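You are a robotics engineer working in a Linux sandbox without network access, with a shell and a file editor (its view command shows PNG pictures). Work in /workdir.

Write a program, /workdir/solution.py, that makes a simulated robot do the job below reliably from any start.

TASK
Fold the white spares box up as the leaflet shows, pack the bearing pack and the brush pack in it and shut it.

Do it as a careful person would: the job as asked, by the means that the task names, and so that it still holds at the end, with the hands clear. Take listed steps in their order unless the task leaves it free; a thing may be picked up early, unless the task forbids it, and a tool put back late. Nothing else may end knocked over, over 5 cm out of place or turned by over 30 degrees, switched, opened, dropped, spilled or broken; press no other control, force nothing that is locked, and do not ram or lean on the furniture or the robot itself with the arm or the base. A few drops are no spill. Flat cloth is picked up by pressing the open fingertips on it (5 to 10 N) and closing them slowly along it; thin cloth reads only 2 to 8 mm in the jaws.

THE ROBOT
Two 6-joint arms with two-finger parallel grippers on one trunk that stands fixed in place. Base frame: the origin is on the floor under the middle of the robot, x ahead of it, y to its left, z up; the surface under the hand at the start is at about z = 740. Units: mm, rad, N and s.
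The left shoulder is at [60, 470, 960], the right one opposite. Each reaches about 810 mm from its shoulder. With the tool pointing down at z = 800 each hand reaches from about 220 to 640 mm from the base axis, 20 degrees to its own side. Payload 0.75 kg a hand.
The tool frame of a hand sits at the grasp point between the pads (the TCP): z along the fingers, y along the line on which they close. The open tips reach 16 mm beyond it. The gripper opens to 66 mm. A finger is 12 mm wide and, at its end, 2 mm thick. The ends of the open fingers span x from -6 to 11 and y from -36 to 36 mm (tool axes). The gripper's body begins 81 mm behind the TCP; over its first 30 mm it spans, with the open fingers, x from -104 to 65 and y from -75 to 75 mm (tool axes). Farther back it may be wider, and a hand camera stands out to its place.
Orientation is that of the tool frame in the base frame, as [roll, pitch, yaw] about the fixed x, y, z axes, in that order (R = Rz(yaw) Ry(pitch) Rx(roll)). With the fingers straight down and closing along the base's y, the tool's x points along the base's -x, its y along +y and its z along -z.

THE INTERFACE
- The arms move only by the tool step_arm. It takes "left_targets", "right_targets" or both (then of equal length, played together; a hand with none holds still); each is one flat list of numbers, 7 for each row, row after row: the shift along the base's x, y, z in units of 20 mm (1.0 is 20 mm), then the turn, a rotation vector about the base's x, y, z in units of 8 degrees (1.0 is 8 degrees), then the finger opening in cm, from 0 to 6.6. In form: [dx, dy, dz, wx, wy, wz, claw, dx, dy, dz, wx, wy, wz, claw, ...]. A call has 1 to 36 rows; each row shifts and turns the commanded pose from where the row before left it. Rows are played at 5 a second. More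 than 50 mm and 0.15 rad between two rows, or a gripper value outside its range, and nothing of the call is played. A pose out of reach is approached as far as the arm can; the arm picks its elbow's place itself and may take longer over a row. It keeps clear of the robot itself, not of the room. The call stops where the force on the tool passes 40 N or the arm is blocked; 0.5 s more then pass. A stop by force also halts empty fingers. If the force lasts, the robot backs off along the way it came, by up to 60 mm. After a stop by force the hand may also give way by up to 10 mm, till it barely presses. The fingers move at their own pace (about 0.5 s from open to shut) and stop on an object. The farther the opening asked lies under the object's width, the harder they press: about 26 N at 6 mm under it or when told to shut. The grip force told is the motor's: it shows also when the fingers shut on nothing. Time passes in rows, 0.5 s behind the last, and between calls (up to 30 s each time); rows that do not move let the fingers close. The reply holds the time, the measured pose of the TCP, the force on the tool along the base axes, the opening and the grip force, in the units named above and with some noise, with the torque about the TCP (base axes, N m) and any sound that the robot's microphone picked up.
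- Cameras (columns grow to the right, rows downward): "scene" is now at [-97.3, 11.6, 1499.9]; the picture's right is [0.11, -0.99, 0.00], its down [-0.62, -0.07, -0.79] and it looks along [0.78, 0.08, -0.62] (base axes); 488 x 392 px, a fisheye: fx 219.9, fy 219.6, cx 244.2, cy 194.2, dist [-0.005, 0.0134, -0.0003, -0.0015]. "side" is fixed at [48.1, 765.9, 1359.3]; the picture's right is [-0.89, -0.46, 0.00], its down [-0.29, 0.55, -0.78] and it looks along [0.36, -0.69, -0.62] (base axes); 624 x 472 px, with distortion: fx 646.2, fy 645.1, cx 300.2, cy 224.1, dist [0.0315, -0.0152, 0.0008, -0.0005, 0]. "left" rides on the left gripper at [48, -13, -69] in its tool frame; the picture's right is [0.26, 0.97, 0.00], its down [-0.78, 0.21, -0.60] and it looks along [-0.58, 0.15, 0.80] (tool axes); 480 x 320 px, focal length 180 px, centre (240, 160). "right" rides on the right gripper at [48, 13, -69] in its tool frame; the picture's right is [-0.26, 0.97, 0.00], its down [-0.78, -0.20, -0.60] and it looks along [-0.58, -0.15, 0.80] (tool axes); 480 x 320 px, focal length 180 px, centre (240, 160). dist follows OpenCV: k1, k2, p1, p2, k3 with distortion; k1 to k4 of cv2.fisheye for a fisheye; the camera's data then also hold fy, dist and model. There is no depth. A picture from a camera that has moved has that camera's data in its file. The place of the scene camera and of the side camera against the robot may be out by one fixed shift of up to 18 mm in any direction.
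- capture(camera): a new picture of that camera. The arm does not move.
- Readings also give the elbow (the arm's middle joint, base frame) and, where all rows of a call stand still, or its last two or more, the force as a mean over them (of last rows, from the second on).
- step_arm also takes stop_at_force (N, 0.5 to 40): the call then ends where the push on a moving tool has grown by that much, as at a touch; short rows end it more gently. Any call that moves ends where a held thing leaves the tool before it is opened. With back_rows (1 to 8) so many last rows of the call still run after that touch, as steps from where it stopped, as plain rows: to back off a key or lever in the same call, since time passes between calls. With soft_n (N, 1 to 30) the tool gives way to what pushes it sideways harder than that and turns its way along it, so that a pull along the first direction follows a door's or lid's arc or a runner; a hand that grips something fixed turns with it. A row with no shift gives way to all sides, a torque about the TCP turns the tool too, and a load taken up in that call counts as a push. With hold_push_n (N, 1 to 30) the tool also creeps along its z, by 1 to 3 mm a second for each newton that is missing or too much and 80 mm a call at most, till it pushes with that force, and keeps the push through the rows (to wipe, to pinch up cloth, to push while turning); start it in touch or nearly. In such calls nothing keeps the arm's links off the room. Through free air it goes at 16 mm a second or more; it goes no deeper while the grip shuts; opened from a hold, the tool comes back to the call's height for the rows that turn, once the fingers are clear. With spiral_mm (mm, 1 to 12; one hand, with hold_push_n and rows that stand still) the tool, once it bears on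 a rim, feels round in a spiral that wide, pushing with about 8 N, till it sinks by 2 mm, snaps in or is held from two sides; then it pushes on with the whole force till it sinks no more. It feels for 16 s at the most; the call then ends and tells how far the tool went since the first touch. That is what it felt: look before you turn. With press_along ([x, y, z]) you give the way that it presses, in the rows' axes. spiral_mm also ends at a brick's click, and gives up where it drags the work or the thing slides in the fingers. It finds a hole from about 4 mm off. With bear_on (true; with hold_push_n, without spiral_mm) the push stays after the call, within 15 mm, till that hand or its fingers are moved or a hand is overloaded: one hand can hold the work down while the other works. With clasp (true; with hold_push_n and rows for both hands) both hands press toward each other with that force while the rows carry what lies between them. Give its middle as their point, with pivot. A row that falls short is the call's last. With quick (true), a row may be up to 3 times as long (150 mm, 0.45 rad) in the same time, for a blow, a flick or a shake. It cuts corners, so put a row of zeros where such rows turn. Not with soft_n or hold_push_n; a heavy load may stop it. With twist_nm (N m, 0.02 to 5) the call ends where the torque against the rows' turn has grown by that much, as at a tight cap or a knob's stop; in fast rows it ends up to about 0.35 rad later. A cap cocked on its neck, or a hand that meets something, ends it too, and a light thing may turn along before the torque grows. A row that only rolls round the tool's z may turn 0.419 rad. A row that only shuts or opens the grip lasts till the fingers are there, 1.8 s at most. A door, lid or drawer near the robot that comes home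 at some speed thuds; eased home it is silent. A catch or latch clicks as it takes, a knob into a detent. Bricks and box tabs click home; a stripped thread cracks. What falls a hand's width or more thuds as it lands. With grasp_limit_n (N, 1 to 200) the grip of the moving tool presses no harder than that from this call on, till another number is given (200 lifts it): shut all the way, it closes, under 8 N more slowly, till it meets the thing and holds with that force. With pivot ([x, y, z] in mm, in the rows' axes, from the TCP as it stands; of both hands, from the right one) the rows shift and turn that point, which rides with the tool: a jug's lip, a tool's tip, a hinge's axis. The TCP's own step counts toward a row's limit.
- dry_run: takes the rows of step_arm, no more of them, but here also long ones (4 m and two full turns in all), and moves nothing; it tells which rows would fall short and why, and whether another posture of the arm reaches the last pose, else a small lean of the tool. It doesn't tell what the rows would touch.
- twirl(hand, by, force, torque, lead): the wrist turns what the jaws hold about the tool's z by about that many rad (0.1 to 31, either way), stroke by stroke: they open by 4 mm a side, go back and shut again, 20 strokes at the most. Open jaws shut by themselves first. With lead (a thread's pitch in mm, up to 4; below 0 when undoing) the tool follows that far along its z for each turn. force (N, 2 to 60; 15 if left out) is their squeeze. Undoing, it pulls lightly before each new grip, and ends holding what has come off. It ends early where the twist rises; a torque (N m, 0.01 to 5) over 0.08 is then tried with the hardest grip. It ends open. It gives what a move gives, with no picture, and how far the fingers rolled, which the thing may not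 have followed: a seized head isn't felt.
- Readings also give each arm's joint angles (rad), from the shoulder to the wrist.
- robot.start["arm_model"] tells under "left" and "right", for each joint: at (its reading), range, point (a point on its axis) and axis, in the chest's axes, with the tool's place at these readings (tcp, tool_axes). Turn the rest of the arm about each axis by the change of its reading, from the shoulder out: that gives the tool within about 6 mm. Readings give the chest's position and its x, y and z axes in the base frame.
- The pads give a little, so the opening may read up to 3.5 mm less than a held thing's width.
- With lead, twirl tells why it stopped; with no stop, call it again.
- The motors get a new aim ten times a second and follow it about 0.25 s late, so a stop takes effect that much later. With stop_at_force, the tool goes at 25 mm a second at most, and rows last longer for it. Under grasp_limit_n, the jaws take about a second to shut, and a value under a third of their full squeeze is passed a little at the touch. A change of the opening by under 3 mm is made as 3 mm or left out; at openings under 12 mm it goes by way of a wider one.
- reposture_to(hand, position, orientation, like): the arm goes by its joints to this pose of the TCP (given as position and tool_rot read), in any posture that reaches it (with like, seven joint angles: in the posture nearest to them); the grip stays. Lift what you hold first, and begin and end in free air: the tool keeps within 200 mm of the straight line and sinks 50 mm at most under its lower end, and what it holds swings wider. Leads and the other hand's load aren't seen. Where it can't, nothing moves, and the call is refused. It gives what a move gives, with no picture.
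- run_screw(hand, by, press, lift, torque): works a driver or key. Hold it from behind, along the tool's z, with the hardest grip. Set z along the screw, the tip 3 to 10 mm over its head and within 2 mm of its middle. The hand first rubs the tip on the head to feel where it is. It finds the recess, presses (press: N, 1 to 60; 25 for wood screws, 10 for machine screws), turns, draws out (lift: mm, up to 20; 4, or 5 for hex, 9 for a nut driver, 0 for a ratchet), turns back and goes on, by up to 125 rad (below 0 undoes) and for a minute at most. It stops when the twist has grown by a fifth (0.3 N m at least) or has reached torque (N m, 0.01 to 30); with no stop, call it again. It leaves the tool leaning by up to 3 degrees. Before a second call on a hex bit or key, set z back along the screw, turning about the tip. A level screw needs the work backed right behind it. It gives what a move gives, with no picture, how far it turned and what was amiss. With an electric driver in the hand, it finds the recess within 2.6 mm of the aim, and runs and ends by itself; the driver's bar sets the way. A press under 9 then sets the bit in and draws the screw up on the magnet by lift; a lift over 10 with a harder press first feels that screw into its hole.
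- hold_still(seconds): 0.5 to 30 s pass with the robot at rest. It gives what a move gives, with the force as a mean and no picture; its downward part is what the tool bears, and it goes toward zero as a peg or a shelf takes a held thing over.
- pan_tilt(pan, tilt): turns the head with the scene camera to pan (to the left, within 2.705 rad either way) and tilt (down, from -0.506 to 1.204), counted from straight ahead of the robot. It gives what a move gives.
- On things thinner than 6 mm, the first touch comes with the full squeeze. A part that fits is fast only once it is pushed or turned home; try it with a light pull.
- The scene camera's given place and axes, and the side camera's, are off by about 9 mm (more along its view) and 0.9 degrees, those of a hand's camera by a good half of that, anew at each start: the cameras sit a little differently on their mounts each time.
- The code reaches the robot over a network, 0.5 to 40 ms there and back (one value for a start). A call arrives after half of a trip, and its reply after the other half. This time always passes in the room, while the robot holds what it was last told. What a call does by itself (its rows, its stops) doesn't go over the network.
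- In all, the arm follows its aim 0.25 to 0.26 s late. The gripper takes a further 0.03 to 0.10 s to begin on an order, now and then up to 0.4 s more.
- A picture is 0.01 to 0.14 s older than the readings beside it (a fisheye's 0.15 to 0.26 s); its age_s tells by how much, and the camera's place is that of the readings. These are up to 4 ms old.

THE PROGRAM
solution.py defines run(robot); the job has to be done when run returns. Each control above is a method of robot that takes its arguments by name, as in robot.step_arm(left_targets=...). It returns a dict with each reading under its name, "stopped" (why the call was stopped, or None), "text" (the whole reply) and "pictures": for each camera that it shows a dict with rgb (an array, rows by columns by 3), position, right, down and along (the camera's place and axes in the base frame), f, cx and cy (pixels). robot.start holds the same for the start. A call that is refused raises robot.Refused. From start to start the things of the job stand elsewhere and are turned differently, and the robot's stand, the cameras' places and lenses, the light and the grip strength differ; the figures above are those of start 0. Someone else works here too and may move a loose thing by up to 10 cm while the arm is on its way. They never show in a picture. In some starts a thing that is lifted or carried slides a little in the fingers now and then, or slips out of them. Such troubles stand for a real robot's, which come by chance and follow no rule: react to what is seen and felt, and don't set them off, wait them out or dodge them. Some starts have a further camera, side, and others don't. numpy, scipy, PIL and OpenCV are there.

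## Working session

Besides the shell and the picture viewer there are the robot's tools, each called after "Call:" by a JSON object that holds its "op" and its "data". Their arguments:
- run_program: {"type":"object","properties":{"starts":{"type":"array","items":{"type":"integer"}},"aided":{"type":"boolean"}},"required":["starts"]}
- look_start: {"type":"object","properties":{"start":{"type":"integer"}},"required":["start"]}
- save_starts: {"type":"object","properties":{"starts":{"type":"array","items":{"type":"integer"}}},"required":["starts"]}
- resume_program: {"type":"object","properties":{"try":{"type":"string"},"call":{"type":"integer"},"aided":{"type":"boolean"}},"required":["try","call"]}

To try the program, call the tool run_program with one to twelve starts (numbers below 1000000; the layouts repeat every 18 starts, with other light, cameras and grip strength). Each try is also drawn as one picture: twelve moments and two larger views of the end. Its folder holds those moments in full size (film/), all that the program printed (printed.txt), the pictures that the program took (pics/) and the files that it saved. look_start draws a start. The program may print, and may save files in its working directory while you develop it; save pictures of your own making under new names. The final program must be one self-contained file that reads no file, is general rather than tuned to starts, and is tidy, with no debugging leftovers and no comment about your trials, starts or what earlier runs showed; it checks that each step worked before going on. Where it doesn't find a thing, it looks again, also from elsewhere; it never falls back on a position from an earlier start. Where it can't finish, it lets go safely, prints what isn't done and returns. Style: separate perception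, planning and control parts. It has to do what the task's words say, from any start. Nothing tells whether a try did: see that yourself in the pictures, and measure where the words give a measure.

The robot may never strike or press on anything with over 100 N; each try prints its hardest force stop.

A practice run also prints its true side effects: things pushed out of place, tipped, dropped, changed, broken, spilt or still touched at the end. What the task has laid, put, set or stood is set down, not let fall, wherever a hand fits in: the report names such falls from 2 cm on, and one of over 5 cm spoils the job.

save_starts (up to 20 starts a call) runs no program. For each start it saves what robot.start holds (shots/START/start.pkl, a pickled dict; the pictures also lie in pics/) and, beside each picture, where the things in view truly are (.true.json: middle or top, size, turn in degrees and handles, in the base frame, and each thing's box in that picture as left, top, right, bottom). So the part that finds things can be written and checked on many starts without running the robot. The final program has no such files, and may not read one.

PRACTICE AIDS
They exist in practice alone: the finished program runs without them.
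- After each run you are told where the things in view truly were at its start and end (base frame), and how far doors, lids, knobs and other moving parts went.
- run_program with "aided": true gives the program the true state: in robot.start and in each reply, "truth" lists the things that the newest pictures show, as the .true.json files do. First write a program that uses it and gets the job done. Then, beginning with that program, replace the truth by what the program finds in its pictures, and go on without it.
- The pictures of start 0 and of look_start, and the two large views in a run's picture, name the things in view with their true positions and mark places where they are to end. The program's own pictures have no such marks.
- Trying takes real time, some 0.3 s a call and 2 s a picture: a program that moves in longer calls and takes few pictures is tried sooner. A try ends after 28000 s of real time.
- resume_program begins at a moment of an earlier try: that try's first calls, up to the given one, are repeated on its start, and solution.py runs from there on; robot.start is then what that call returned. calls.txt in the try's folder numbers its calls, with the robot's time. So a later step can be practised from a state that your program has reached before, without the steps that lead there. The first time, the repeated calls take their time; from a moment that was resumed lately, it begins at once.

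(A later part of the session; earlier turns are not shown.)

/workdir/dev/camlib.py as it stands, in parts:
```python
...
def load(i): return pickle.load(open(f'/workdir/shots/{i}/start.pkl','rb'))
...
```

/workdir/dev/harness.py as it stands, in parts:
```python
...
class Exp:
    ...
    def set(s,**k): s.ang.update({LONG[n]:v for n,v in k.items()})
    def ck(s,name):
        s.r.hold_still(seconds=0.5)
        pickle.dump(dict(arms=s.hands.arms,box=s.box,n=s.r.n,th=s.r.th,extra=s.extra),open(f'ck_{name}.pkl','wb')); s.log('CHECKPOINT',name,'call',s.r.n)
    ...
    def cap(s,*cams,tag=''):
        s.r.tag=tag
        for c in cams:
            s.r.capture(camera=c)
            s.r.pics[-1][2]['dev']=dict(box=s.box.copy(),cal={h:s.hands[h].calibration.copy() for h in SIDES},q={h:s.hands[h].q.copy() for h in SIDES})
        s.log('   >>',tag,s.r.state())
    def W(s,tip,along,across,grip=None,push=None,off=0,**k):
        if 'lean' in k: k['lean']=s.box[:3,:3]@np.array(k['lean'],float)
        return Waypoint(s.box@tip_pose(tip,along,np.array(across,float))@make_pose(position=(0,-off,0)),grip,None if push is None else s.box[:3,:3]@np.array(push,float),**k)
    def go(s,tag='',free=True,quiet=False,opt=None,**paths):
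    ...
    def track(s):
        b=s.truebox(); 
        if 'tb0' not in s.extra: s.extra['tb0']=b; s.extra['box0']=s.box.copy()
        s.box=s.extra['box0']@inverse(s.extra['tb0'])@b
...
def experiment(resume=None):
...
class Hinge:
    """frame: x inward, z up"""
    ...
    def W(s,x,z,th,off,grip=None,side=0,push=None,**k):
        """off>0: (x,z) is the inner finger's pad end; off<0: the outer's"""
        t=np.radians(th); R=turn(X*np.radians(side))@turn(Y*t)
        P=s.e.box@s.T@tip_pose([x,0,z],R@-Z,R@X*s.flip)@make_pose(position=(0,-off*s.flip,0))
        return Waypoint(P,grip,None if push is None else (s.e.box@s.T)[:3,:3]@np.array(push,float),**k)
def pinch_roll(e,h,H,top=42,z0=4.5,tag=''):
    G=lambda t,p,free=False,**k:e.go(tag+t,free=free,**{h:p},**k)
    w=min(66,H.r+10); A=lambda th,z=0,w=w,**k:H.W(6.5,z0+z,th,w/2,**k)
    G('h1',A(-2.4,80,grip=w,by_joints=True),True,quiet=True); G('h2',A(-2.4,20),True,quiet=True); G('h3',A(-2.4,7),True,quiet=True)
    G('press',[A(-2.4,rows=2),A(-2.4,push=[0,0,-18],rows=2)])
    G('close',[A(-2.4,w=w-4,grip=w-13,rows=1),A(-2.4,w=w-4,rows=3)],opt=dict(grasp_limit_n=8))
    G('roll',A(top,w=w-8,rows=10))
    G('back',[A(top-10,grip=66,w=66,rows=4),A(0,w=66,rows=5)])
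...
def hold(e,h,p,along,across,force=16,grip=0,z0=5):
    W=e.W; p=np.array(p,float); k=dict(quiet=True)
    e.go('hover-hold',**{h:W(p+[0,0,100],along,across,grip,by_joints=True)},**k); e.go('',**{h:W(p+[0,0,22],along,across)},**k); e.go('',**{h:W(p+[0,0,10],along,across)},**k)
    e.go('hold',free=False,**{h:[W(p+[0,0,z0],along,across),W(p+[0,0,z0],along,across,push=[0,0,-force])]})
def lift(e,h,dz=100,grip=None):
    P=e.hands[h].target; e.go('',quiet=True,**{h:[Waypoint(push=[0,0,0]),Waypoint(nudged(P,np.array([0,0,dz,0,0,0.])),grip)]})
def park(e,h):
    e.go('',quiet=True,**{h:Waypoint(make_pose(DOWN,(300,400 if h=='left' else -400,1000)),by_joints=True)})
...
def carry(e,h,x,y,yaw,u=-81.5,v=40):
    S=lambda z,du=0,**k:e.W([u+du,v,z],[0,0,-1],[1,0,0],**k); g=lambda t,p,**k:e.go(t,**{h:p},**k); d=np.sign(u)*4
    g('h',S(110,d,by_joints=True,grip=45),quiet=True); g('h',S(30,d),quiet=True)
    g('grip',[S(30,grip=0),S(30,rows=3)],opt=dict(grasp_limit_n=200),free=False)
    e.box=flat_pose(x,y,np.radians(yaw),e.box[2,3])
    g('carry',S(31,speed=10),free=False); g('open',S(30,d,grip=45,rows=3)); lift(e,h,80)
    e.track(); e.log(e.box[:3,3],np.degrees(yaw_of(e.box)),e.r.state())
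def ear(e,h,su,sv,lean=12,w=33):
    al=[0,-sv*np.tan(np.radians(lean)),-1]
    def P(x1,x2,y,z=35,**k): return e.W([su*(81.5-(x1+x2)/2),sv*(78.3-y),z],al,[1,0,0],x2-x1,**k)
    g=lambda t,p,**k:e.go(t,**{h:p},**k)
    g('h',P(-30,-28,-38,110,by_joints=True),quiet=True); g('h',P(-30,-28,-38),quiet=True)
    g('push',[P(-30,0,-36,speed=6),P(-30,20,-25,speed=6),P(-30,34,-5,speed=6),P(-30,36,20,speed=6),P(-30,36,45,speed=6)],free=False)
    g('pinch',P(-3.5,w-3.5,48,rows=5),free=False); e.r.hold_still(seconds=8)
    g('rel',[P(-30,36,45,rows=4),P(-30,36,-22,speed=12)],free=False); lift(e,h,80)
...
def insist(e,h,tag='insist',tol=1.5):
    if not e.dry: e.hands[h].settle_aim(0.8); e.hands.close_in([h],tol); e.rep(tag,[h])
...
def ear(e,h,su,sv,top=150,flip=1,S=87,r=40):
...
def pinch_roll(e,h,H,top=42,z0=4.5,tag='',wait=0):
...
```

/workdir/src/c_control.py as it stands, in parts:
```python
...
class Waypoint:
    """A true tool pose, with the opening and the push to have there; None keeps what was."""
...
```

```bash
cd /workdir && cat src/b_perception.py dev/clear.py dev/lib.py dev/mont.py dev/camlib.py dev/dry.py; cat runs/020_start7/log.txt
```

```text
# ------------------------------------------------------------------------------------------------
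# Perception: cameras, the flat blank and the arms' calibration
# ------------------------------------------------------------------------------------------------

CAMERA_MOUNTS = {
    "left": make_pose(Rotation.from_matrix(np.array(
        [[0.2559, 0.9667, 0.0], [-0.7759, 0.2055, -0.5965], [-0.5767, 0.1526, 0.8026]]).T).as_matrix(),
        (47.9, -12.6, -70.2)),
    "right": make_pose(Rotation.from_matrix(np.array(
        [[-0.2559, 0.9667, 0.0], [-0.7759, -0.2055, -0.5965], [-0.5767, -0.1526, 0.8026]]).T).as_matrix(),
        (47.8, 12.7, -68.8))}
# Joint offsets, the camera's shift and turn on its mount, and a shift of the whole arm.
CALIBRATION_SPREAD = np.array([0.03] * 3 + [0.08] * 3 + [6.0] * 3 + [0.008] * 3 + [2.0] * 3)
HALF_OUTLINE = [(0, -198), (27, -198), (29, -201.5), (60, -201.5), (62, -198), (76.5, -198), (79.5, -139),
                (85, -139), (125.5, -139), (135.5, -119), (135.5, -79.5), (137.5, -79.5), (137.5, 79.5),
                (135.5, 79.5), (135.5, 119), (125.5, 139), (85, 139), (78, 139), (78, 143), (90, 149),
                (100, 158), (112, 175), (124.5, 196), (124.5, 266), (78, 285), (78, 292), (73, 292),
                (61.5, 338), (0, 338)]
OUTLINE = np.vstack([HALF_OUTLINE, np.array(HALF_OUTLINE)[-2:0:-1] * [-1, 1]]).astype(float)


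def true_tool_pose(side, q, calibration):
    pose = tool_pose(side, q + calibration[:6])
    pose[:3, 3] += calibration[12:15]
    return pose


def true_camera_pose(side, q, calibration):
    return true_tool_pose(side, q, calibration) @ nudged(CAMERA_MOUNTS[side], calibration[6:12])


class View:
    """A white-balanced picture with its lens and its camera's pose."""

    def __init__(self, picture):
        axes = np.array([picture["right"], picture["down"], picture["along"]], float).T
        self.pose = make_pose(Rotation.from_matrix(axes).as_matrix(), picture["position"])
        self.focal = np.array([picture["f"], picture.get("fy", picture["f"])])
        self.centre = np.array([picture["cx"], picture["cy"]])
        self.fisheye = picture["dist"] if picture.get("model") == "fisheye" else None
        self.raw = cv2.GaussianBlur(picture["rgb"].astype(np.float32), (0, 0), 0.7)
        brightness = self.raw.sum(2)
        self.balance(np.median(self.raw[brightness >= np.percentile(brightness, 96)], 0))

    def balance(self, white):
        self.image = self.raw / np.maximum(white, 1).astype(np.float32)

    def project(self, points, pose=None):
        local = apply(inverse(self.pose if pose is None else pose), points)
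        plane, depth = local[..., :2], local[..., 2:]
        if self.fisheye is None:
            return plane / np.where(depth > 5, depth, np.nan) * self.focal + self.centre
        radius = np.linalg.norm(plane, axis=-1, keepdims=True) + 1e-9
        angle = np.arctan2(radius, depth)
        bent = angle * np.polyval([*self.fisheye[::-1], 1], angle ** 2)
        return plane / radius * bent * self.focal + self.centre

    def colours(self, pixels):
        """The colours at these pixels; NaN outside the picture."""
        pixels = np.nan_to_num(pixels, nan=-9.0)
        return np.stack([map_coordinates(self.image[..., k], [pixels[..., 1], pixels[..., 0]],
                                         order=1, cval=np.nan) for k in range(3)], -1)

    def top_view(self, xs, ys, z):
        grid = np.stack([*np.meshgrid(xs, ys, indexing="ij"), np.full((len(xs), len(ys)), z)], -1)
        return np.nan_to_num(self.colours(self.project(grid)))


def is_board(colours):
    red, blue = colours[..., 0], colours[..., 2]
    return (red < 1.2 * blue) & (blue < 1.25 * red) & (blue > 0.45)


def is_table(colours):
    red, green, blue = np.moveaxis(colours, -1, 0)
    return (red > 1.25 * blue) & (red > 1.05 * green) & (red > 0.22) & (blue > 0.35 * red)


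def find_blank(view):
    """The flat blank's pose from an overview, and how well it matches (1 at best)."""
    cell = 4.0
    xs, ys = np.arange(-100, 1000, cell), np.arange(-800, 900, cell)
    top = view.top_view(xs, ys, TABLE_Z)
    board, table = is_board(top).astype(np.float32), is_table(top).astype(np.float32)
    middle, half = np.array([0.0, 68.0]), 80
    best = (-1.0, None)
    for yaw in np.radians(np.arange(-180, 180, 3)):
        corners = (OUTLINE - middle) @ turn(Z * yaw)[:2, :2].T / cell + half
        inside = np.zeros((2 * half + 1,) * 2, np.uint8)
        cv2.fillPoly(inside, [np.round(corners[:, ::-1] * 16).astype(np.int32)], 1, shift=4)
        rim = cv2.dilate(inside, np.ones((9, 9), np.uint8)) - inside
        inner = inside - cv2.erode(inside, np.ones((13, 13), np.uint8))
        score = sum(cv2.matchTemplate(image, (mask / mask.sum()).astype(np.float32), cv2.TM_CCORR)
                    for image, mask in ((board - table, inner), (table - board, rim))) / 2
        row, column = np.unravel_index(score.argmax(), score.shape)
        if score[row, column] > best[0]:
            x, y = np.array([xs[row + half], ys[column + half]]) - turn(Z * yaw)[:2, :2] @ middle
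            best = (float(score[row, column]), flat_pose(x, y, yaw, TABLE_Z))
    return best[1], best[0]


def edge_samples(polygon, spacing=5.0):
    """Points along a counter-clockwise polygon's sides, with the sides' directions."""
    points, directions = [], []
    for start, end in zip(polygon, np.roll(polygon, -1, 0)):
        length = np.linalg.norm(end - start)
        if length > 7:
            along = np.linspace(3, length - 3, max(1, int(length / spacing)))
            points.append(start + along[:, None] * (end - start) / length)
            directions.append(np.tile((end - start) / length, (len(along), 1)))
    return np.vstack(points), np.vstack(directions)


def fit_camera_to_blank(view, camera, spread):
    """The camera's pose in the box frame from the flat blank's outline, with its information matrix.

    camera is the first guess and spread its error in mm. Gives None where too little fits.
    """
    flat, directions = edge_samples(OUTLINE)
    points = np.c_[flat, np.full(len(flat), BOARD)]
    ahead = points + np.c_[directions, np.zeros(len(flat))]
    scale = np.array([1, 1, 1, 0.005, 0.005, 0.005])
    step = np.zeros(6)
    for reach in [r for r in (36, 26, 18, 12, 8, 5, 3, 3) if r <= max(2.5 * spread, 5)]:
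        pose = nudged(camera, step * scale)
        pixels = view.project(points, pose)
        tangent = view.project(ahead, pose) - pixels
        normal = np.c_[-tangent[:, 1], tangent[:, 0]] / np.linalg.norm(tangent, axis=1)[:, None]
        offsets = np.arange(-reach - 5, reach + 5.1, 0.5)
        profile = view.colours(pixels[:, None] + offsets[:, None] * normal[:, None])
        fall = np.nan_to_num(profile[:, 9:-11, 2] - profile[:, 11:-9, 2])
        strength = fall * (is_board(profile[:, 2:-18]) & is_table(profile[:, 20:]))
        peak = np.clip(strength.argmax(1), 1, strength.shape[1] - 2)
        before, top, after = (fall[np.arange(len(peak)), peak + k] for k in (-1, 0, 1))
        shift = offsets[10:-10][peak] + 0.25 * np.clip((before - after) / (before - 2 * top + after - 1e-6), -2, 2)
        good = strength.max(1) > 0.04
        if good.sum() < 25:
            return None
        found = (pixels + shift[:, None] * normal)[good]

        def misses(trial):
            moved = view.project(points[good], nudged(camera, trial * scale))
            return np.r_[np.nan_to_num(((moved - found) * normal[good]).sum(1)), trial / spread]

        fit = least_squares(misses, step, loss="cauchy", f_scale=max(0.5, reach / 6), max_nfev=15)
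        step = fit.x
    close = np.abs(fit.fun[:-6]) < 1.0
    if close.sum() < 25 or close.mean() < 0.75:
        return None
    slopes = fit.jac[:-6] / scale
    return nudged(camera, step * scale), slopes.T @ slopes + np.diag(1e-4 / scale ** 2)


def calibrate(sightings, box, calibrations):
    """Fits both arms' calibrations and the box's pose to (side, joints, camera pose, information)."""
    count = len(CALIBRATION_SPREAD)
    wobble = np.diag(np.array([0.5] * 3 + [0.003] * 3) ** 2)
    weights = [np.linalg.cholesky(np.linalg.inv(0.5 * np.linalg.inv(information) + wobble)).T
               for *_, information in sightings]

    def unpack(values):
        arms = {side: values[4 + k * count:4 + (k + 1) * count] * CALIBRATION_SPREAD
                for k, side in enumerate(SIDES)}
        return flat_pose(values[0], values[1], values[2] / 200, values[3]), arms

    def misses(values):
        pose, arms = unpack(values)
        to_box = inverse(pose)
        seen = [weight @ step_between(camera, to_box @ true_camera_pose(side, q, arms[side]))
                for (side, q, camera, _), weight in zip(sightings, weights)]
        return np.concatenate([*seen, values[4:], (values[:2] - box[:2, 3]) / 15, [(values[3] - TABLE_Z) / 2]])

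    start = np.concatenate([[box[0, 3], box[1, 3], yaw_of(box) * 200, box[2, 3]],
                            *(calibrations[side] / CALIBRATION_SPREAD for side in SIDES)])
    fit = least_squares(misses, start, loss="soft_l1", f_scale=2.0, max_nfev=12, x_scale="jac")
    return *unpack(fit.x), np.linalg.norm(fit.fun[:6 * len(sightings)].reshape(-1, 6), axis=1)
from lib import *
SHORT={'left side':'L','right side':'R','left front ear':'LF','right front ear':'RF','left back ear':'LB','right back ear':'RB','front wall':'F','wall top':'T','inner wall':'I','back wall':'B','lid':'D','left lid wing':'LW','right lid wing':'RW','lid flap':'K'}
LONG={v:k for k,v in SHORT.items()}
def body(a,q,g):
    P=true_tool_pose(a.side,q,a.calibration); B=hand_blocks(a.side,g); pts=apply(P,block_points(B))
    _,_,j=arm_chain(a.side,q+a.calibration[:6]); fore=j[2]+np.linspace(0,1,10)[:,None]*(j[3]-j[2])
    return P,B,pts,fore,np.linalg.norm(j[3]-j[0])
def clearance(hands,paths,box,ang):
    steps={h:hands.steps(hands[h],p) for h,p in paths.items()}; n=max(map(len,steps.values())); out={}
    def m(k,v): out[k]=min(out.get(k,1e9),v)
    poses=panel_poses(ang)
    for i in range(n):
        S={}
        for h in SIDES:
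            a=hands[h]; q,g=steps[h][min(i,len(steps[h])-1)][:2] if h in steps else (a.goal,a.grip); S[h]=body(a,q,g)
            if h in steps:
                P,B,pts,fore,far=S[h]; m('reach',605.9-far); m('limit',100*min((q-JOINT_LOW).min(),(JOINT_HIGH-q).min())); m('sing',100*abs(q[4]))
                st=np.array([[[-300,-700,780],[190,700,830]]],float); m('stand',min(outside_blocks(st,pts).min(),outside_blocks(st,fore).min()-30))
                big=pts[:27*5]; m('table',big[:,2].min()-740)
                for k,p in PANELS.items():
                    l=apply(inverse(box@poses[k]),big); m('body-'+SHORT.get(k,k),np.hypot(np.maximum(outside_outline(p.outline,l),0),np.maximum(abs(l[:,2]-1.45)-1.45,0)).min())
        for h,o in (SIDES,SIDES[::-1]):
            m('hands',outside_blocks(S[o][1],apply(inverse(S[o][0]),S[h][2])).min()); m('hands',outside_blocks(S[o][1],apply(inverse(S[o][0]),S[h][3])).min()-30)
    lim={'reach':12,'limit':10,'sing':15}
    return ' '.join(f'{k}={v:.0f}' for k,v in out.items() if v<lim.get(k,18))
class Fake:
    Refused=Exception
    def __init__(s): s.start={}
    def __getattr__(s,n): return lambda **k:{'text':'','stopped':None,'pictures':{}}
import glob
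for _f in sorted(glob.glob('/workdir/src/*.py')):
    exec(compile(open(_f).read(),_f,'exec'))
np.set_printoptions(suppress=True,precision=1,linewidth=200)
import sys,pickle,cv2,numpy as np,glob
# usage: mont.py run cam[,cam] [indices] [scale] [cols]
run=sorted(glob.glob(f'/workdir/runs/{sys.argv[1]}*'))[0]
pics=pickle.load(open(run+'/pics.pkl','rb'))
cams=sys.argv[2].split(',')
sel=[(t,c,r) for t,c,r in pics if c in cams]
if len(sys.argv)>3 and sys.argv[3]!='all': sel=[sel[int(i)] for i in sys.argv[3].split(',')]
sc=float(sys.argv[4]) if len(sys.argv)>4 else 1
cols=int(sys.argv[5]) if len(sys.argv)>5 else 3
ims=[]
for t,c,r in sel:
    im=r['pictures'][c]['rgb'][...,::-1]
    if c=='side': im=im[70:390,70:550]
    elif c=='scene': im=cv2.resize(im[110:270,130:370],None,fx=2,fy=2,interpolation=cv2.INTER_CUBIC)
    else: im=im[::-1,::-1]
    im=np.clip(255*(im/255.)**0.7,0,255).astype(np.uint8)
    im=cv2.resize(im,None,fx=sc,fy=sc,interpolation=cv2.INTER_CUBIC if sc>1 else cv2.INTER_AREA).copy()
    cv2.putText(im,f'{t} {c}',(3,14),0,0.5,(0,255,255),1); ims.append(im)
while len(ims)%cols: ims.append(ims[0]*0)
cv2.imwrite('/workdir/tmp/m.png',np.vstack([np.hstack(ims[i:i+cols]) for i in range(0,len(ims),cols)]))
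import numpy as np, cv2, json, pickle
from scipy.spatial.transform import Rotation as Rot
def project(c,P):
    P=np.asarray(P,float); R=np.array([c['right'],c['down'],c['along']],float)
    q=(P-np.array(c['position']))@R.T
    x,y,z=q[...,0],q[...,1],q[...,2]
    fy=c.get('fy',c['f'])
    if c.get('model')=='fisheye':
        r=np.hypot(x,y)+1e-9; t=np.arctan2(r,z); k=c['dist']
        td=t*(1+k[0]*t**2+k[1]*t**4+k[2]*t**6+k[3]*t**8)
        a,b=x/r*td,y/r*td
    else:
        z=np.where(z>1,z,np.nan)
        a,b=x/z,y/z
        if 'dist' in c:
            k1,k2,p1,p2,k3=c['dist']; r2=a*a+b*b; s=1+k1*r2+k2*r2**2+k3*r2**3
            a,b=a*s+2*p1*a*b+p2*(r2+2*a*a), b*s+p1*(r2+2*b*b)+2*p2*a*b
    return np.stack([c['f']*a+c['cx'],fy*b+c['cy']],-1)
def rectify(c,xr,yr,z,s=1.0,T=None):
    xs=np.arange(xr[0],xr[1],1/s); ys=np.arange(yr[0],yr[1],1/s)
    X,Y=np.meshgrid(xs,ys,indexing='ij')
    P=np.stack([X,Y,np.full_like(X,z)],-1)
    if T is not None: P=P@T[:3,:3].T+T[:3,3]
    uv=np.nan_to_num(project(c,P),nan=-10).astype(np.float32)
    return cv2.remap(c['rgb'],uv[...,0],uv[...,1],cv2.INTER_CUBIC)
def load(i): return pickle.load(open(f'/workdir/shots/{i}/start.pkl','rb'))
def truth(i):
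    import glob
    th={}
    for f in glob.glob(f'/workdir/shots/{i}/pics/*.true.json'):
        for t in json.load(open(f))['things']: th[t['name'].replace('white spares box ','')]=t
    return th
def loadpic(path):
    c=json.load(open(path[:-4]+'.json')); c['rgb']=cv2.imread(path)[...,::-1].copy(); return c
def boxT(th):
    b=np.array(th['white spares box']['centre']); l=np.array(th['lid']['centre']); w=np.array(th.get('inner wall',th['white spares box'])['centre'])
    d=l-w; a=np.arctan2(-d[0],d[1])
    T=np.eye(4); T[:3,:3]=Rot.from_euler('z',a).as_matrix(); T[:3,3]=[b[0],b[1],740]; return T
import sys; sys.path[:0]=['/workdir/dev','/workdir']
import solution, clear
solution.run(clear.Fake())
#200 press: r tip[  -1.3 -169.8    2.6] lag[-1.3 -0.6 -0.5] F[ 0.6  2.1 24.2] w64.7/0N |  LF=89 LB=88 L=79 T=1 RF=89 RB=90 R=80 RW=1
#201 close: r tip[  -1.4 -168.4    2.5] lag[-1.4 -1.2 -0.7] F[-3.9 -3.4 19.5] w58.5/9N |  LF=89 LB=88 L=79 T=1 RF=89 RB=90 R=80 RW=1
#202 roll: r tip[  -1.1 -165.4   15.6] lag[-1.1 -1.9 -0.7] F[-8.4 -9.  23.2] w57.4/6N |  LF=89 LB=88 I=14 L=79 T=14 RF=89 RB=90 R=80 RW=1
#204 back: r tip[  -0.8 -171.3    3.7] lag[-0.8 -1.4 -0.8] F[3.  5.4 8.5] w66.1/0N |  LF=89 LB=88 L=79 T=1 RF=89 RB=89 R=80 RW=1
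#209 hold: l tip[ 0.9 59.4  4.5] lag[ 0.9 -0.6 -0.5] F[-3.1  2.3 21.5] w0.0/25N |  LF=89 LB=88 L=79 T=1 RF=89 RB=89 R=80 RW=1
#210 CHECKPOINT front call 210
#212 h: r tip[  -2.3 -206.6    7.4] lag[-2.3  0.4 -0.6] F[-3.6 -2.4  1.4] w16.0/0N |  LF=89 LB=88 L=79 T=1 RF=89 RB=89 R=80 RW=1
#213 a: r tip[   0.4 -181.1   40.6] lag[0.4 0.9 0.1] F[-1.  -1.6 -3.4] w0.0/23N |  LF=89 LB=88 L=79 T=1 RF=89 RB=89 R=80 RW=1
#214 b: r tip[   1.  -157.    68.9] lag[ 1.  -1.  -0.6] F[-0.6 -0.5 -3.1] w0.0/22N |  LF=89 LB=88 L=79 T=1 RF=89 RB=89 R=80 RW=1
#215 c: r tip[   0.9 -124.8   81.4] lag[ 0.9 -1.8 -6.1] F[-4.4 -4.4  0.3] w0.0/22N |  LF=89 LB=88 L=79 T=1 RF=89 RB=89 R=80 RW=1
#216    >> c box [404.0, 28.0, 741.0] yaw 0.0 tilt 0 | LF=89 LB=88 L=79 T=1 RF=89 RB=89 R=80 RW=1
#217 d: r tip[  1.6 -92.1  84.9] lag[ 1.6 -2.1 -5.6] F[-5.2 -5.6 -0.4] w0.0/22N |  LF=89 LB=88 L=79 T=1 RF=89 RB=89 R=80 RW=1
#218 e: r tip[  1.1 -68.5  74.5] lag[ 1.1 -2.5 -7. ] F[-6.2 -8.7  0.3] w0.0/22N |  LF=89 LB=88 L=79 T=1 RF=89 RB=89 R=80 RW=1
#220    >> e box [404.0, 28.0, 741.0] yaw 0.0 tilt 0 | LF=89 LB=88 L=79 T=1 RF=89 RB=89 R=80 RW=1
#221 open: r tip[  2.5 -91.5  72.1] lag[ 2.5 -2.5 -6.4] F[ 6.6  6.5 -0.7] w61.9/0N |  LF=89 LB=88 L=79 T=1 RF=89 RB=89 R=80 RW=1
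#222 f: r tip[  1.7 -87.   54.4] lag[ 1.7 -3.  -6.1] F[-4.5 -6.1  1.5] w61.9/0N |  LF=89 LB=88 L=79 T=1 RF=89 RB=89 R=80 RW=1
#224    >> f box [404.0, 28.0, 741.0] yaw 0.0 tilt 0 | LF=89 LB=88 L=79 T=1 RF=89 RB=89 R=80 RW=1
#225 g: r tip[  0.8 -77.5  38.2] lag[ 0.8 -3.5 -6.3] F[-5.3 -5.8  0.6] w52.9/0N |  LF=89 LB=88 L=79 T=1 RF=89 RB=89 R=80 RW=1
#226 h: r tip[  1.5 -73.2  26. ] lag[ 1.5 -3.2 -6.5] F[-5.8 -6.9  1.4] w37.8/0N |  LF=89 LB=88 L=79 T=1 RF=89 RB=89 R=80 RW=1
#228    >> h box [404.0, 28.0, 741.0] yaw 0.0 tilt 0 | LF=89 LB=88 L=79 T=1 RF=89 RB=89 R=80 RW=1
#229 i: r tip[ -0.3 -74.7  17.5] lag[-0.3 -2.7 -7. ] F[2.2 2.  1.8] w28.8/0N |  LF=89 LB=88 L=79 T=1 RF=89 RB=89 R=80 RW=1
#230 j: r tip[  0.3 -79.6  12.5] lag[ 0.3 -3.6 -8. ] F[ 6.4  7.1 -3. ] w19.9/0N |  LF=89 LB=88 L=79 T=1 RF=89 RB=89 R=80 RW=1
#232    >> j box [404.0, 28.0, 741.0] yaw 0.0 tilt 0 | LF=89 LB=88 L=79 T=1 RF=89 RB=89 R=80 RW=1
#233 k: r tip[ -0.1 -82.   14. ] lag[-0.1 -4.  -6.5] F[ 6.1  6.5 -2.3] w0.0/26N |  LF=89 LB=88 L=79 T=1 RF=89 RB=89 R=80 RW=1
#235    >> k box [404.0, 28.0, 741.0] yaw 0.0 tilt 0 | LF=89 LB=88 L=79 T=1 RF=89 RB=89 R=80 RW=1
#236 rel: r tip[ -0.2 -82.   14.3] lag[-0.2 -4.  -6.2] F[ 3.2  3.8 -2.5] w39.8/0N |  LF=89 LB=88 L=79 T=1 RF=89 RB=89 R=80 RW=1
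#240    >> end box [404.0, 28.0, 741.0] yaw 0.0 tilt 0 | LF=89 LB=88 L=79 T=1 RF=89 RB=89 R=80 RW=1
```

```bash
cd /workdir && ls runs/020_start7 runs/020_start7/film runs/002_start4 start0/pics tmp; cat start0/pics/000_scene.json | head -50; python3 -c "
import json;d=json.load(open('shots/7/pics/000_scene.true.json')) if __import__('os').path.exists('shots/7/pics/000_scene.true.json') else None
print(d)"; ls shots/7 shots/7/pics
```

```text
runs/002_start4:
pics

runs/020_start7:
calls.txt
ck_front.pkl
data.pkl
film
film.png
log.txt
pics
pics.pkl
printed.txt
rec.pkl
solution.py

runs/020_start7/film:
00_167s.png
01_187s.png
02_199s.png
03_223s.png
04_250s.png
05_272s.png
06_303s.png
07_320s.png
08_357s.png
09_397s.png
10_420s.png
11_450s.png

start0/pics:
000_left.json
000_left.png
000_right.json
000_right.png
000_scene.json
000_scene.png
000_side.json
000_side.png

tmp:
fits.pkl
flat.py
flat2.py
id.py
id2.py
id3.py
id4.py
id5.py
left.png
m.png
side.png
t1.py
{"position": [-97.3, 11.6, 1499.9], "right": [0.1053, -0.9944, 0.0], "down": [-0.6153, -0.0652, -0.7856], "along": [0.7812, 0.0827, -0.6187], "f": 219.9, "cx": 244.2, "cy": 194.2, "fy": 219.6, "dist": [-0.005, 0.0134, -0.0003, -0.0015], "model": "fisheye", "age_s": 0.157}{'time_s': 0.0, 'things': [{'name': 'white spares box', 'centre': [476.0, 82.0, 741.0], 'size': [163.0, 163.0, 3.0], 'yaw': 12.0, 'tilt': 0, 'foot_top_z': [740.0, 743.0], 'box': [117, 129, 167, 178]}, {'name': 'bearing pack', 'centre': [326.0, -228.0, 748.0], 'size': [100.0, 48.0, 17.0], 'yaw': 3.0, 'tilt': 0, 'foot_top_z': [740.0, 757.0], 'box': [209, 126, 234, 150]}, {'name': 'white spares box inside', 'top': [475.0, 83.0, 743.0], 'size': [136.0, 126.0], 'yaw': 12.0}, {'name': 'brush pack', 'centre': [459.0, -205.0, 748.0], 'size': [84.0, 42.0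, 17.0], 'yaw': 6.0, 'tilt': 0, 'foot_top_z': [740.0, 757.0], 'box': [191, 111, 212, 130]}, {'name': 'white spares box left front ear', 'centre': [392.0, -46.0, 741.0], 'handles': [[408.0, -66.0, 741.0]], 'moves': 'turns', 'axis': [-0.98, -0.21, 0.0], 'pivot': [385.0, -18.0, 741.0], 'now': -0.0, 'shut_open': [90.0, 0.0], 'box': [165, 142, 183, 159]}, {'name': 'white spares box left back ear', 'centre': [346.0, 164.0, 741.0], 'handles': [[352.0, 188.0, 741.0]], 'moves': 'turns', 'axis': [0.98, 0.21, 0.0], 'pivot': [352.0, 135.0, 741.0], 'now': 0.0, 'shut_open': [90.0, 0.0], 'box': [125, 178, 142, 194]}, {'name': 'white spares box inner wall', 'centre': [512.0, -85.0, 741.0], 'handles': [[516.0, -104.0, 741.0]], 'moves': 'turns', 'axis': [-0.98, -0.21, 0.0], 'pivot': [506.0, -58.0, 741.0], 'now': -0.0, 'shut_open': [90.0, 0.0], 'box': [156, 113, 188, 142]}, {'name': 'white spares box left side', 'centre': [369.0, 59.0, 741.0], 'moves': 'turns', 'axis': [-0.21, 0.98, 0.0], 'pivot': [396.0, 65.0, 741.0], 'now': -0.0, 'shut_open': [90.0, 0.0], 'box': [136, 150, 173, 186]}, {'name': 'white spares box wall top', 'centre': [506.0, -55.0, 741.0], 'moves': 'turns', 'axis': [-0.98, -0.21, 0.0], 'pivot': [505.0, -52.0, 741.0], 'now': -0.0, 'shut_open': [90.0, 0.0], 'box': [155, 120, 179, 142]}, {'name': 'white spares box front wall', 'centre': [499.0, -25.0, 741.0], 'moves': 'turns', 'axis': [-0.98, -0.21, 0.0], 'pivot': [493.0, 2.0, 741.0], 'now': -0.0, 'shut_open': [90.0, 0.0], 'box': [145, 120, 177, 152]}, {'name': 'white spares box left lid wing', 'centre': [334.0, 273.0, 741.0], 'handles': [[314.0, 282.0, 741.0]], 'moves': 'turns', 'axis': [-0.21, 0.98, 0.0], 'pivot': [355.0, 274.0, 741.0], 'now': 0.0, 'shut_open': [90.0, 0.0], 'box': [101, 187, 126, 217]}, {'name': 'white spares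 box back wall', 'centre': [453.0, 189.0, 741.0], 'moves': 'turns', 'axis': [0.98, 0.21, 0.0], 'pivot': [458.0, 162.0, 741.0], 'now': -0.0, 'shut_open': [90.0, 0.0], 'box': [108, 154, 136, 188]}, {'name': 'white spares box lid', 'centre': [430.0, 290.0, 741.0], 'moves': 'turns', 'axis': [0.98, 0.21, 0.0], 'pivot': [447.0, 215.0, 741.0], 'now': 0.0, 'shut_open': [90.0, 0.0], 'box': [86, 163, 126, 214]}, {'name': 'white spares box right front ear', 'centre': [605.0, 0.0, 741.0], 'handles': [[606.0, -23.0, 741.0]], 'moves': 'turns', 'axis': [-0.98, -0.21, 0.0], 'pivot': [600.0, 29.0, 741.0], 'now': -0.0, 'shut_open': [90.0, 0.0], 'box': [140, 117, 156, 131]}, {'name': 'white spares box right back ear', 'centre': [559.0, 210.0, 741.0], 'handles': [[550.0, 231.0, 741.0]], 'moves': 'turns', 'axis': [0.98, 0.21, 0.0], 'pivot': [566.0, 182.0, 741.0], 'now': 0.0, 'shut_open': [90.0, 0.0], 'box': [105, 147, 119, 164]}, {'name': 'white spares box right side', 'centre': [582.0, 105.0, 741.0], 'moves': 'turns', 'axis': [0.21, -0.98, 0.0], 'pivot': [555.0, 99.0, 741.0], 'now': -0.0, 'shut_open': [90.0, 0.0], 'box': [114, 124, 145, 154]}]}
shots/7:
pics
start.pkl

shots/7/pics:
000_left.json
000_left.png
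000_left.true.json
000_right.json
000_right.png
000_right.true.json
000_scene.json
000_scene.png
000_scene.true.json
000_side.json
000_side.png
000_side.true.json
```

View /workdir/runs/020_start7/film/11_450s.png

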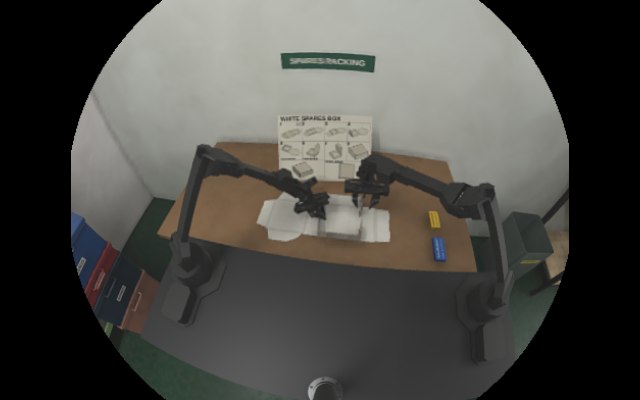

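```bash
cd /workdir && ls runs/003_start0 runs/003_start0/pics runs/004_start0/pics | head -80; grep -h "" runs/019_start7/log.txt | tail -70
```

```text
runs/003_start0:
calls.txt
film
film.png
pics
printed.txt
solution.py

runs/003_start0/pics:
000_left.json
000_left.png
000_right.json
000_right.png
000_scene.json
000_scene.png
000_side.json
000_side.png
005_left.json
005_left.png
007_left.json
007_left.png
009_left.json
009_left.png
011_side.json
011_side.png
012_left.json
012_left.png

runs/004_start0/pics:
000_left.json
000_left.png
000_right.json
000_right.png
000_scene.json
000_scene.png
000_side.json
000_side.png
004_side.json
004_side.png
005_left.json
005_left.png
006_right.json
006_right.png
016_side.json
016_side.png
017_left.json
017_left.png
018_right.json
018_right.png
025_side.json
025_side.png
026_left.json
026_left.png
028_side.json
028_side.png
030_side.json
030_side.png
033_side.json
033_side.png
035_side.json
035_side.png
037_side.json
037_side.png
039_side.json
039_side.png
042_side.json
042_side.png
044_side.json
044_side.png
047_side.json
047_side.png
048_left.json
048_left.png
051_side.json
051_side.png
#95 down: r tip[  48.7 -223.7    6.3] lag[-3.3 -1.3 -2.2] F[-1.1 -0.6  1.7] w66.1/0N |  L=79 R=63
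#96 grip: r tip[  49.1 -223.3    5.9] lag[-2.9 -0.8 -2.6] F[-2.  -1.6  4.8] w40.9/33N |  L=79 R=63
#97 up: r tip[  55.5 -219.    63.9] lag[3.6 3.4 3.4] F[-1.4 -0.4 -3.4] w40.9/33N |  L=79 R=63
#99 put: r tip[  37.9 -386.     6.5] lag[-1.6 -0.7 -1. ] F[ 0.5 -0.6  7.6] w40.9/33N |  L=79 R=63
#104 down: r tip[ -83.9 -241.4    7.8] lag[-1.6  0.1 -0.6] F[1.9 1.7 1.7] w65.8/0N |  L=79 R=63
#105 grip: r tip[ -83.5 -241.8    7.1] lag[-1.2 -0.3 -1.4] F[0.  1.7 9.3] w47.3/33N |  L=79 R=63
#106 up: r tip[ -80.2 -239.8   60.5] lag[2.1 1.7 0. ] F[-1.3 -0.4 -4.8] w47.3/33N |  L=79 R=63
#108 put: r tip[-102.1 -386.8    7.5] lag[-1.7 -3.6  0. ] F[-5.6 -1.9 21.3] w47.3/33N |  L=79 R=63
#115 hold: r tip[ -0.5 -65.2   4.7] lag[-0.5 -0.2 -0.3] F[-7.2 -5.9 22.5] w0.0/25N |  L=79 R=63
#118 over: l tip[31.1 63.5 38.7] lag[8.6 1.5 6.1] F[ 8.7 -4.7 -1.9] w66.1/1N |  L=79 R=117
#120 insist: l tip[22.9 62.  32.3] lag[ 0.5  0.  -0.3] F[-0.8  5.1  3.3] w66.1/0N |  L=79 R=134
#122 rel: l tip[63.4 60.6 32.8] lag[-7.7 -1.4 -6.3] F[-6.4  4.7  0.6] w65.8/0N |  L=79 R=79
#128 grip: l tip[-79.2  56.3  28.7] lag[ 2.3  1.3 -1.3] F[-4.1  4.8  1.3] w1.7/33N |  L=90 R=79
#129 carry: l tip[-80.3  57.5  30. ] lag[ 1.2  2.5 -1. ] F[-3.9  6.4  1.2] w1.7/33N |  L=89 R=79
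#130 open: l tip[-83.9  56.1  28.1] lag[ 1.6  1.1 -1.9] F[ 3.2 -5.7 -1.9] w44.8/0N |  L=79 R=79
#131 [404.3 -28.5 739.5] 0.6722745806430207 box [401.0, -30.0, 742.0] yaw 1.0 tilt 0 | L=79 R=79
#132 CHECKPOINT sides call 132
#136 hold: l tip[  0.4 113.6   5.3] lag[0.4 1.6 0.3] F[-6.7  8.4 23. ] w0.0/26N |  L=79 R=79
#139 grip: r tip[ -84.  -121.9   30.3] lag[-0.7 -3.6 -4.6] F[-0.  -0.3  1. ] w2.0/34N |  LF=-1 L=86 R=79
#140 turn50: r tip[ -50.3 -106.6   34.7] lag[ 2.3 -2.6 -1.8] F[-2.3 -4.  -2.1] w1.7/33N |  LF=49 L=88 B=1 R=79
#140    Tz [-0.14, -0.28, -0.1] dq [-19.3  10.6 -13.5  32.2  17.2 -27.5]
#141 turn100: r tip[-41.5 -72.1  34.7] lag[ 2.4 -0.8 -2.2] F[-1.  -2.4 -1.5] w2.0/33N |  LF=99 L=88 B=1 R=79
#141    Tz [0.02, -0.3, -0.13] dq [-18.   24.8 -40.   36.8  45.5 -25.2]
#142 turn150: r tip[-63.5 -41.8  32.4] lag[-0.2  1.8 -3.5] F[-0.7  0.1 -2.7] w2.0/32N |  LF=150 L=88 B=1 R=79
#142    Tz [0.01, -0.22, -0.1] dq [ -6.8  42.2 -68.7  27.5  77.9 -19. ]
#144 back: r tip[-42.6 -77.1  35.1] lag[ 0.8 -0.2 -1.9] F[ 6.1  4.7 -2.4] w2.0/34N |  LF=93 L=88 B=1 R=79
#145 open: r tip[-43.9 -78.1  36.1] lag[-0.5 -1.2 -0.9] F[ 0.6  0.6 -3.3] w23.8/0N |  LF=90 L=79 R=79
#146 up: r tip[-45.8 -75.2 106. ] lag[ 1.2  1.7 -0.9] F[-1.3 -1.1 -3.7] w23.8/0N |  LF=90 L=79 R=79
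#147    >> LF box [399.0, -33.0, 741.0] yaw 0.0 tilt 0 | LF=90 L=79 R=79
#150 grip: r tip[  80.1 -120.3   32.8] lag[-3.1 -2.  -2.1] F[-4.3 -3.4  1.3] w1.7/33N |  LF=89 L=79 RF=-1 R=87
#151 turn50: r tip[  53.1 -105.5   37. ] lag[ 0.4 -1.5  0.5] F[ 0.7 -0.5 -2.1] w1.7/33N |  LF=89 L=79 B=1 RF=49 R=87
#151    Tz [0.12, -0.01, 0.05] dq [  7.5  10.6 -22.3 -26.9  29.1  17.2]
#152 turn100: r tip[ 45.1 -73.8  38.6] lag[ 1.2 -2.4  1.6] F[-8.  -8.4  1.8] w2.0/33N |  LF=89 L=79 B=1 RF=100 R=86
#152    Tz [0.2, -0.07, -0.05] dq [  4.5  41.7 -85.9 -25.3  97.4  12.5]
#153 turn150: r tip[ 64.4 -46.1  38. ] lag[ 1.1 -2.4  2.1] F[-10.1 -11.    2.8] w2.0/33N |  LF=89 L=79 B=2 RF=150 R=86
#153    Tz [0.35, -0.11, -0.1] dq [  -0.8   83.  -169.3  -10.6  151.     5.4]
#155 back: r tip[ 45.9 -78.3  38.9] lag[ 2.5 -1.3  1.9] F[4.4 3.6 0.2] w2.0/33N |  LF=89 L=79 B=1 RF=92 R=85
#156 open: r tip[ 44.9 -79.2  36.3] lag[ 1.5 -2.3 -0.7] F[ 8.3  6.6 -1.4] w24.4/0N |  LF=89 L=79 RF=89 R=80
#157 up: r tip[ 50.3 -76.6 107.3] lag[3.3 0.3 0.4] F[-1.4 -1.3 -2.7] w24.4/0N |  LF=89 L=79 RF=89 R=80
#159    >> RF box [401.0, -33.0, 741.0] yaw 0.0 tilt 0 | LF=89 L=79 RF=89 R=80
#164 grip: l tip[-80.9  55.5  29.5] lag[ 0.6  0.5 -0.5] F[-5.4  6.8  1.3] w1.7/32N |  LF=89 L=89 RF=89 R=79
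#165 carry: l tip[-80.   52.2  33.6] lag[ 1.5 -2.8  2.6] F[ 3.4 -5.4 -3.7] w1.7/33N |  LF=89 L=88 B=1 RF=89 R=79 RW=1
#166 open: l tip[-83.7  53.8  33.1] lag[ 1.8 -1.2  3.1] F[ 4.7 -5.1 -1.5] w45.4/0N |  LF=89 L=79 RF=89 R=79 RW=1
#167 [403.8  28.3 739.5] 0.3207975977807913 box [401.0, 27.0, 741.0] yaw 0.0 tilt 0 | LF=89 L=79 RF=89 R=79 RW=1
#171 hold: r tip[  -0.1 -112.5    4.8] lag[-0.1 -0.5 -0.2] F[-7.  -7.3 21.8] w0.0/23N |  LF=89 L=79 RF=89 R=79 RW=1
#174 grip: l tip[-83.8 120.5  32.9] lag[-0.6  2.2 -2. ] F[-1.   2.9 10.5] w2.0/33N |  LF=89 L=88 RF=89 R=79 RW=1
#175 turn50: l tip[-52.8 106.6  33.9] lag[-0.1  2.5 -2.6] F[-2.8  7.8  0.8] w1.7/33N |  LF=89 LB=49 L=89 T=1 RF=89 R=79 RW=1
#175    Tz [-0.05, -0.07, 0.0] dq [ 11.6  10.8 -10.4 -23.1  19.1  16.6]
#176 turn100: l tip[-42.8  73.1  34.6] lag[ 1.1  1.7 -2.3] F[-1.6  6.9  1.2] w2.0/33N |  LF=89 LB=99 L=90 T=1 B=-1 RF=89 R=79 RW=1
#176    Tz [-0.14, -0.2, -0.05] dq [ 12.7  23.7 -37.1 -25.2  49.   16.9]
#177 turn150: l tip[-61.9  44.   35.4] lag[ 1.4  0.4 -0.6] F[-0.4  4.7  5.7] w2.0/33N |  LF=89 LB=149 L=91 T=1 F=1 B=-2 RF=89 R=79 RW=1
#177    Tz [-0.39, 0.08, 0.05] dq [  6.6  29.9 -56.3 -12.7  71.1  -0.1]
#179 back: l tip[-43.4  78.4  34.6] lag[-0.1  1.5 -2.4] F[ 5.3 -1.8 -0.4] w2.0/33N |  LF=89 LB=92 L=88 T=1 RF=89 R=79 RW=1
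#180 open: l tip[-44.2  77.4  34.4] lag[-0.9  0.5 -2.5] F[ 4.4 -6.  -1.8] w23.8/0N |  LF=89 LB=89 L=79 T=1 RF=89 R=79 RW=1
#181 up: l tip[-49.9  73.7 103.3] lag[-2.9 -3.2 -3.6] F[ 0.1  1.1 -3. ] w23.8/0N |  LF=89 LB=89 L=79 T=1 RF=89 R=79 RW=1
#184 grip: l tip[ 80.9 119.9  31.7] lag[-2.3  1.6 -3.2] F[-2.7  2.7  1.8] w1.7/33N |  LF=89 LB=89 L=79 T=1 RF=89 R=87 RW=1
#185 turn50: l tip[ 52.6 105.8  36.3] lag[-0.   1.8 -0.3] F[ 1.1 -0.5 -2.8] w2.0/33N |  LF=89 LB=88 L=79 T=1 F=1 B=-1 RF=89 RB=50 R=87 RW=1
#185    Tz [-0.13, -0.09, -0.04] dq [ -6.5   9.5 -17.4  24.1  24.7 -15.7]
#186 turn100: l tip[45.  73.8 38.8] lag[1.  2.5 1.8] F[-7.1  7.9  2.4] w2.0/33N |  LF=89 LB=88 L=79 T=1 F=2 B=-2 RF=89 RB=101 R=87 RW=1
#186    Tz [-0.21, -0.03, 0.09] dq [ -7.3  33.9 -71.4  32.1  83.7 -34.1]
#187 turn150: l tip[65.  48.6 38.5] lag[1.7 4.9 2.6] F[-8.5 11.   3.1] w1.7/33N |  LF=89 LB=88 L=79 T=1 F=2 B=-2 RF=89 RB=150 R=85 RW=1
#187    Tz [-0.19, 0.04, -0.07] dq [   2.9   69.2 -143.5   15.2  138.    -8.8]
#189 back: l tip[47.4 79.2 39.1] lag[4.1 2.3 2.1] F[ 8.3 -5.1 -0.8] w2.0/33N |  LF=89 LB=88 L=79 T=1 F=1 B=-2 RF=89 RB=93 R=84 RW=1
#190 open: l tip[46.  81.  36.6] lag[ 2.7  4.1 -0.4] F[ 7.9 -7.  -1.4] w23.8/0N |  LF=89 LB=88 L=79 T=1 RF=89 RB=90 R=80 RW=1
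#191 up: l tip[ 50.9  77.7 105.4] lag[ 3.9  0.8 -1.5] F[-0.3  0.  -3.2] w23.8/0N |  LF=89 LB=88 L=79 T=1 RF=89 RB=90 R=80 RW=1
#194    >> ears box [403.0, 28.0, 742.0] yaw 0.0 tilt 0 | LF=89 LB=88 L=79 T=1 RF=89 RB=90 R=80 RW=1
#195 CHECKPOINT ears call 195
```

View /workdir/runs/003_start0/pics/007_left.png

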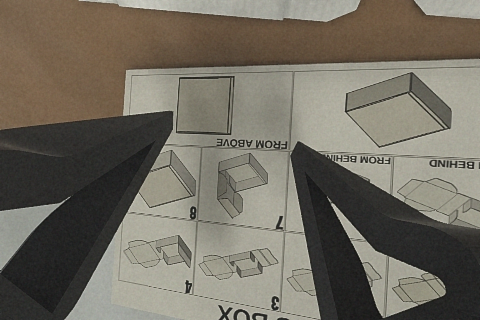

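View /workdir/start0/pics/000_side.png

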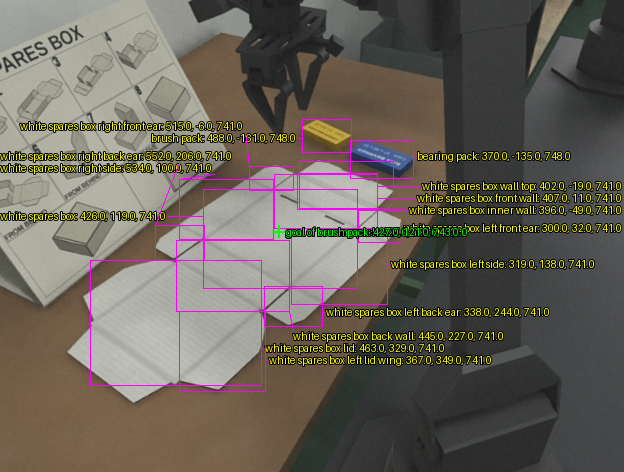

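```bash
cd /workdir && cat runs/019_start7/solution.py
```

```text
import sys; sys.path.insert(0,'/workdir/dev')
from harness import *
@experiment(('018','sides'))
def run(e):
    movepack(e,'brush pack',450,-370); movepack(e,'bearing pack',310,-370)
    park(e,'left')
    hold(e,'right',[0,-65,0],[0.1,0.8,-1],[0,1,0]); e.track()
    over(e,'R',lean=22,a0=50)
    lift(e,'right'); park(e,'right'); e.track()
    carry(e,'left',400,-30,0,v=55); e.ck('sides')
    hold(e,'left',[0,112,0],[0.1,-0.5,-1],[0,1,0])
    ear(e,'right',-1,-1,flip=FL[0]); e.cap('side',tag='LF'); ear(e,'right',1,-1,flip=FL[1]); e.cap('side','right',tag='RF')
    lift(e,'left'); park(e,'right'); e.track(); carry(e,'left',400,35,0,v=55)
    hold(e,'right',[0,-112,0],[0.1,0.5,-1],[0,1,0]); e.track()
    ear(e,'left',-1,1,flip=FL[2]); ear(e,'left',1,1,flip=FL[3]); lift(e,'right'); e.cap('side','left',tag='ears'); e.track()
    e.ck('ears')
FL=[1,1,-1,-1]
```

```bash
cd /workdir && cat > solution.py <<'EOF'
import sys; sys.path.insert(0,'/workdir/dev')
from harness import *
@experiment(('019','sides'))
def run(e):
    e.set(L=80,R=80)
    park(e,'left')
    pinch_roll(e,'right',Hinge(e,'I',0,1),top=46,wait=4); lift(e,'right',80); e.set(I=15); park(e,'right'); e.track()
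    hold(e,'left',[0,112,0],[0.1,-0.5,-1],[0,1,0])
    ear(e,'right',-1,-1,flip=1); ear(e,'right',1,-1,flip=1)
    lift(e,'left'); park(e,'right'); e.track(); carry(e,'left',400,35,0,v=55)
    hold(e,'right',[0,-112,0],[0.1,0.5,-1],[0,1,0]); e.track()
    ear(e,'left',-1,1,flip=-1); ear(e,'left',1,1,flip=-1); lift(e,'right'); park(e,'right'); e.track()
    hold(e,'left',[0,60,0],[0,-0.7,-1],[0,1,0]); e.track()
    e.ck('front')
    O=Hinge(e,'O',0,1); G=lambda t,p,free=False,**k:e.go(t,free=free,right=p,**k)
    G('h',O.W(-215,60,-36,0,0,by_joints=True),True,quiet=True); G('h',O.W(-207,8,-36,0),True)
    P=lambda v,z,th,w=0,**k:O.W(v,z+2.5,th,w/2,w,speed=6,**k)
    G('a0',P(-194,3,-36)); G('a',[P(-189,20,-36),P(-180,38,-33)])
    G('b',P(-156,67,-25)); G('c',P(-123,85,-20)); e.cap('side',tag='c'); G('d',P(-90,88,-10)); G('e',P(-66,79,0)); insist(e,'right'); e.cap('side','left',tag='e')
    G('open',P(-58,76,0,62,rows=8))
    G('f',P(-53,58,0,62)); e.cap('side','left',tag='f'); G('g',P(-48,42,0,52)); G('h',P(-52,30,0,36)); e.cap('side','left',tag='h')
    G('i',P(-58,22,0,28)); G('j',P(-68,18,0,16)); e.cap('side','left',tag='j')
    G('k',[P(-73,18,0,10),Waypoint(grip=0),Waypoint(rows=4)],opt=dict(grasp_limit_n=200)); e.cap('side','left',tag='k')
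    G('rel',P(-58,18,0,40,rows=5)); lift(e,'right',90); e.cap('side','left','right',tag='end'); e.ck('rolled')
EOF
python3 dev/dry.py
```

```text
[400.   35.  739.5] 0.0 box [401.0, -30.0, 742.0] yaw 1.0 tilt 0 | L=79 R=79
```

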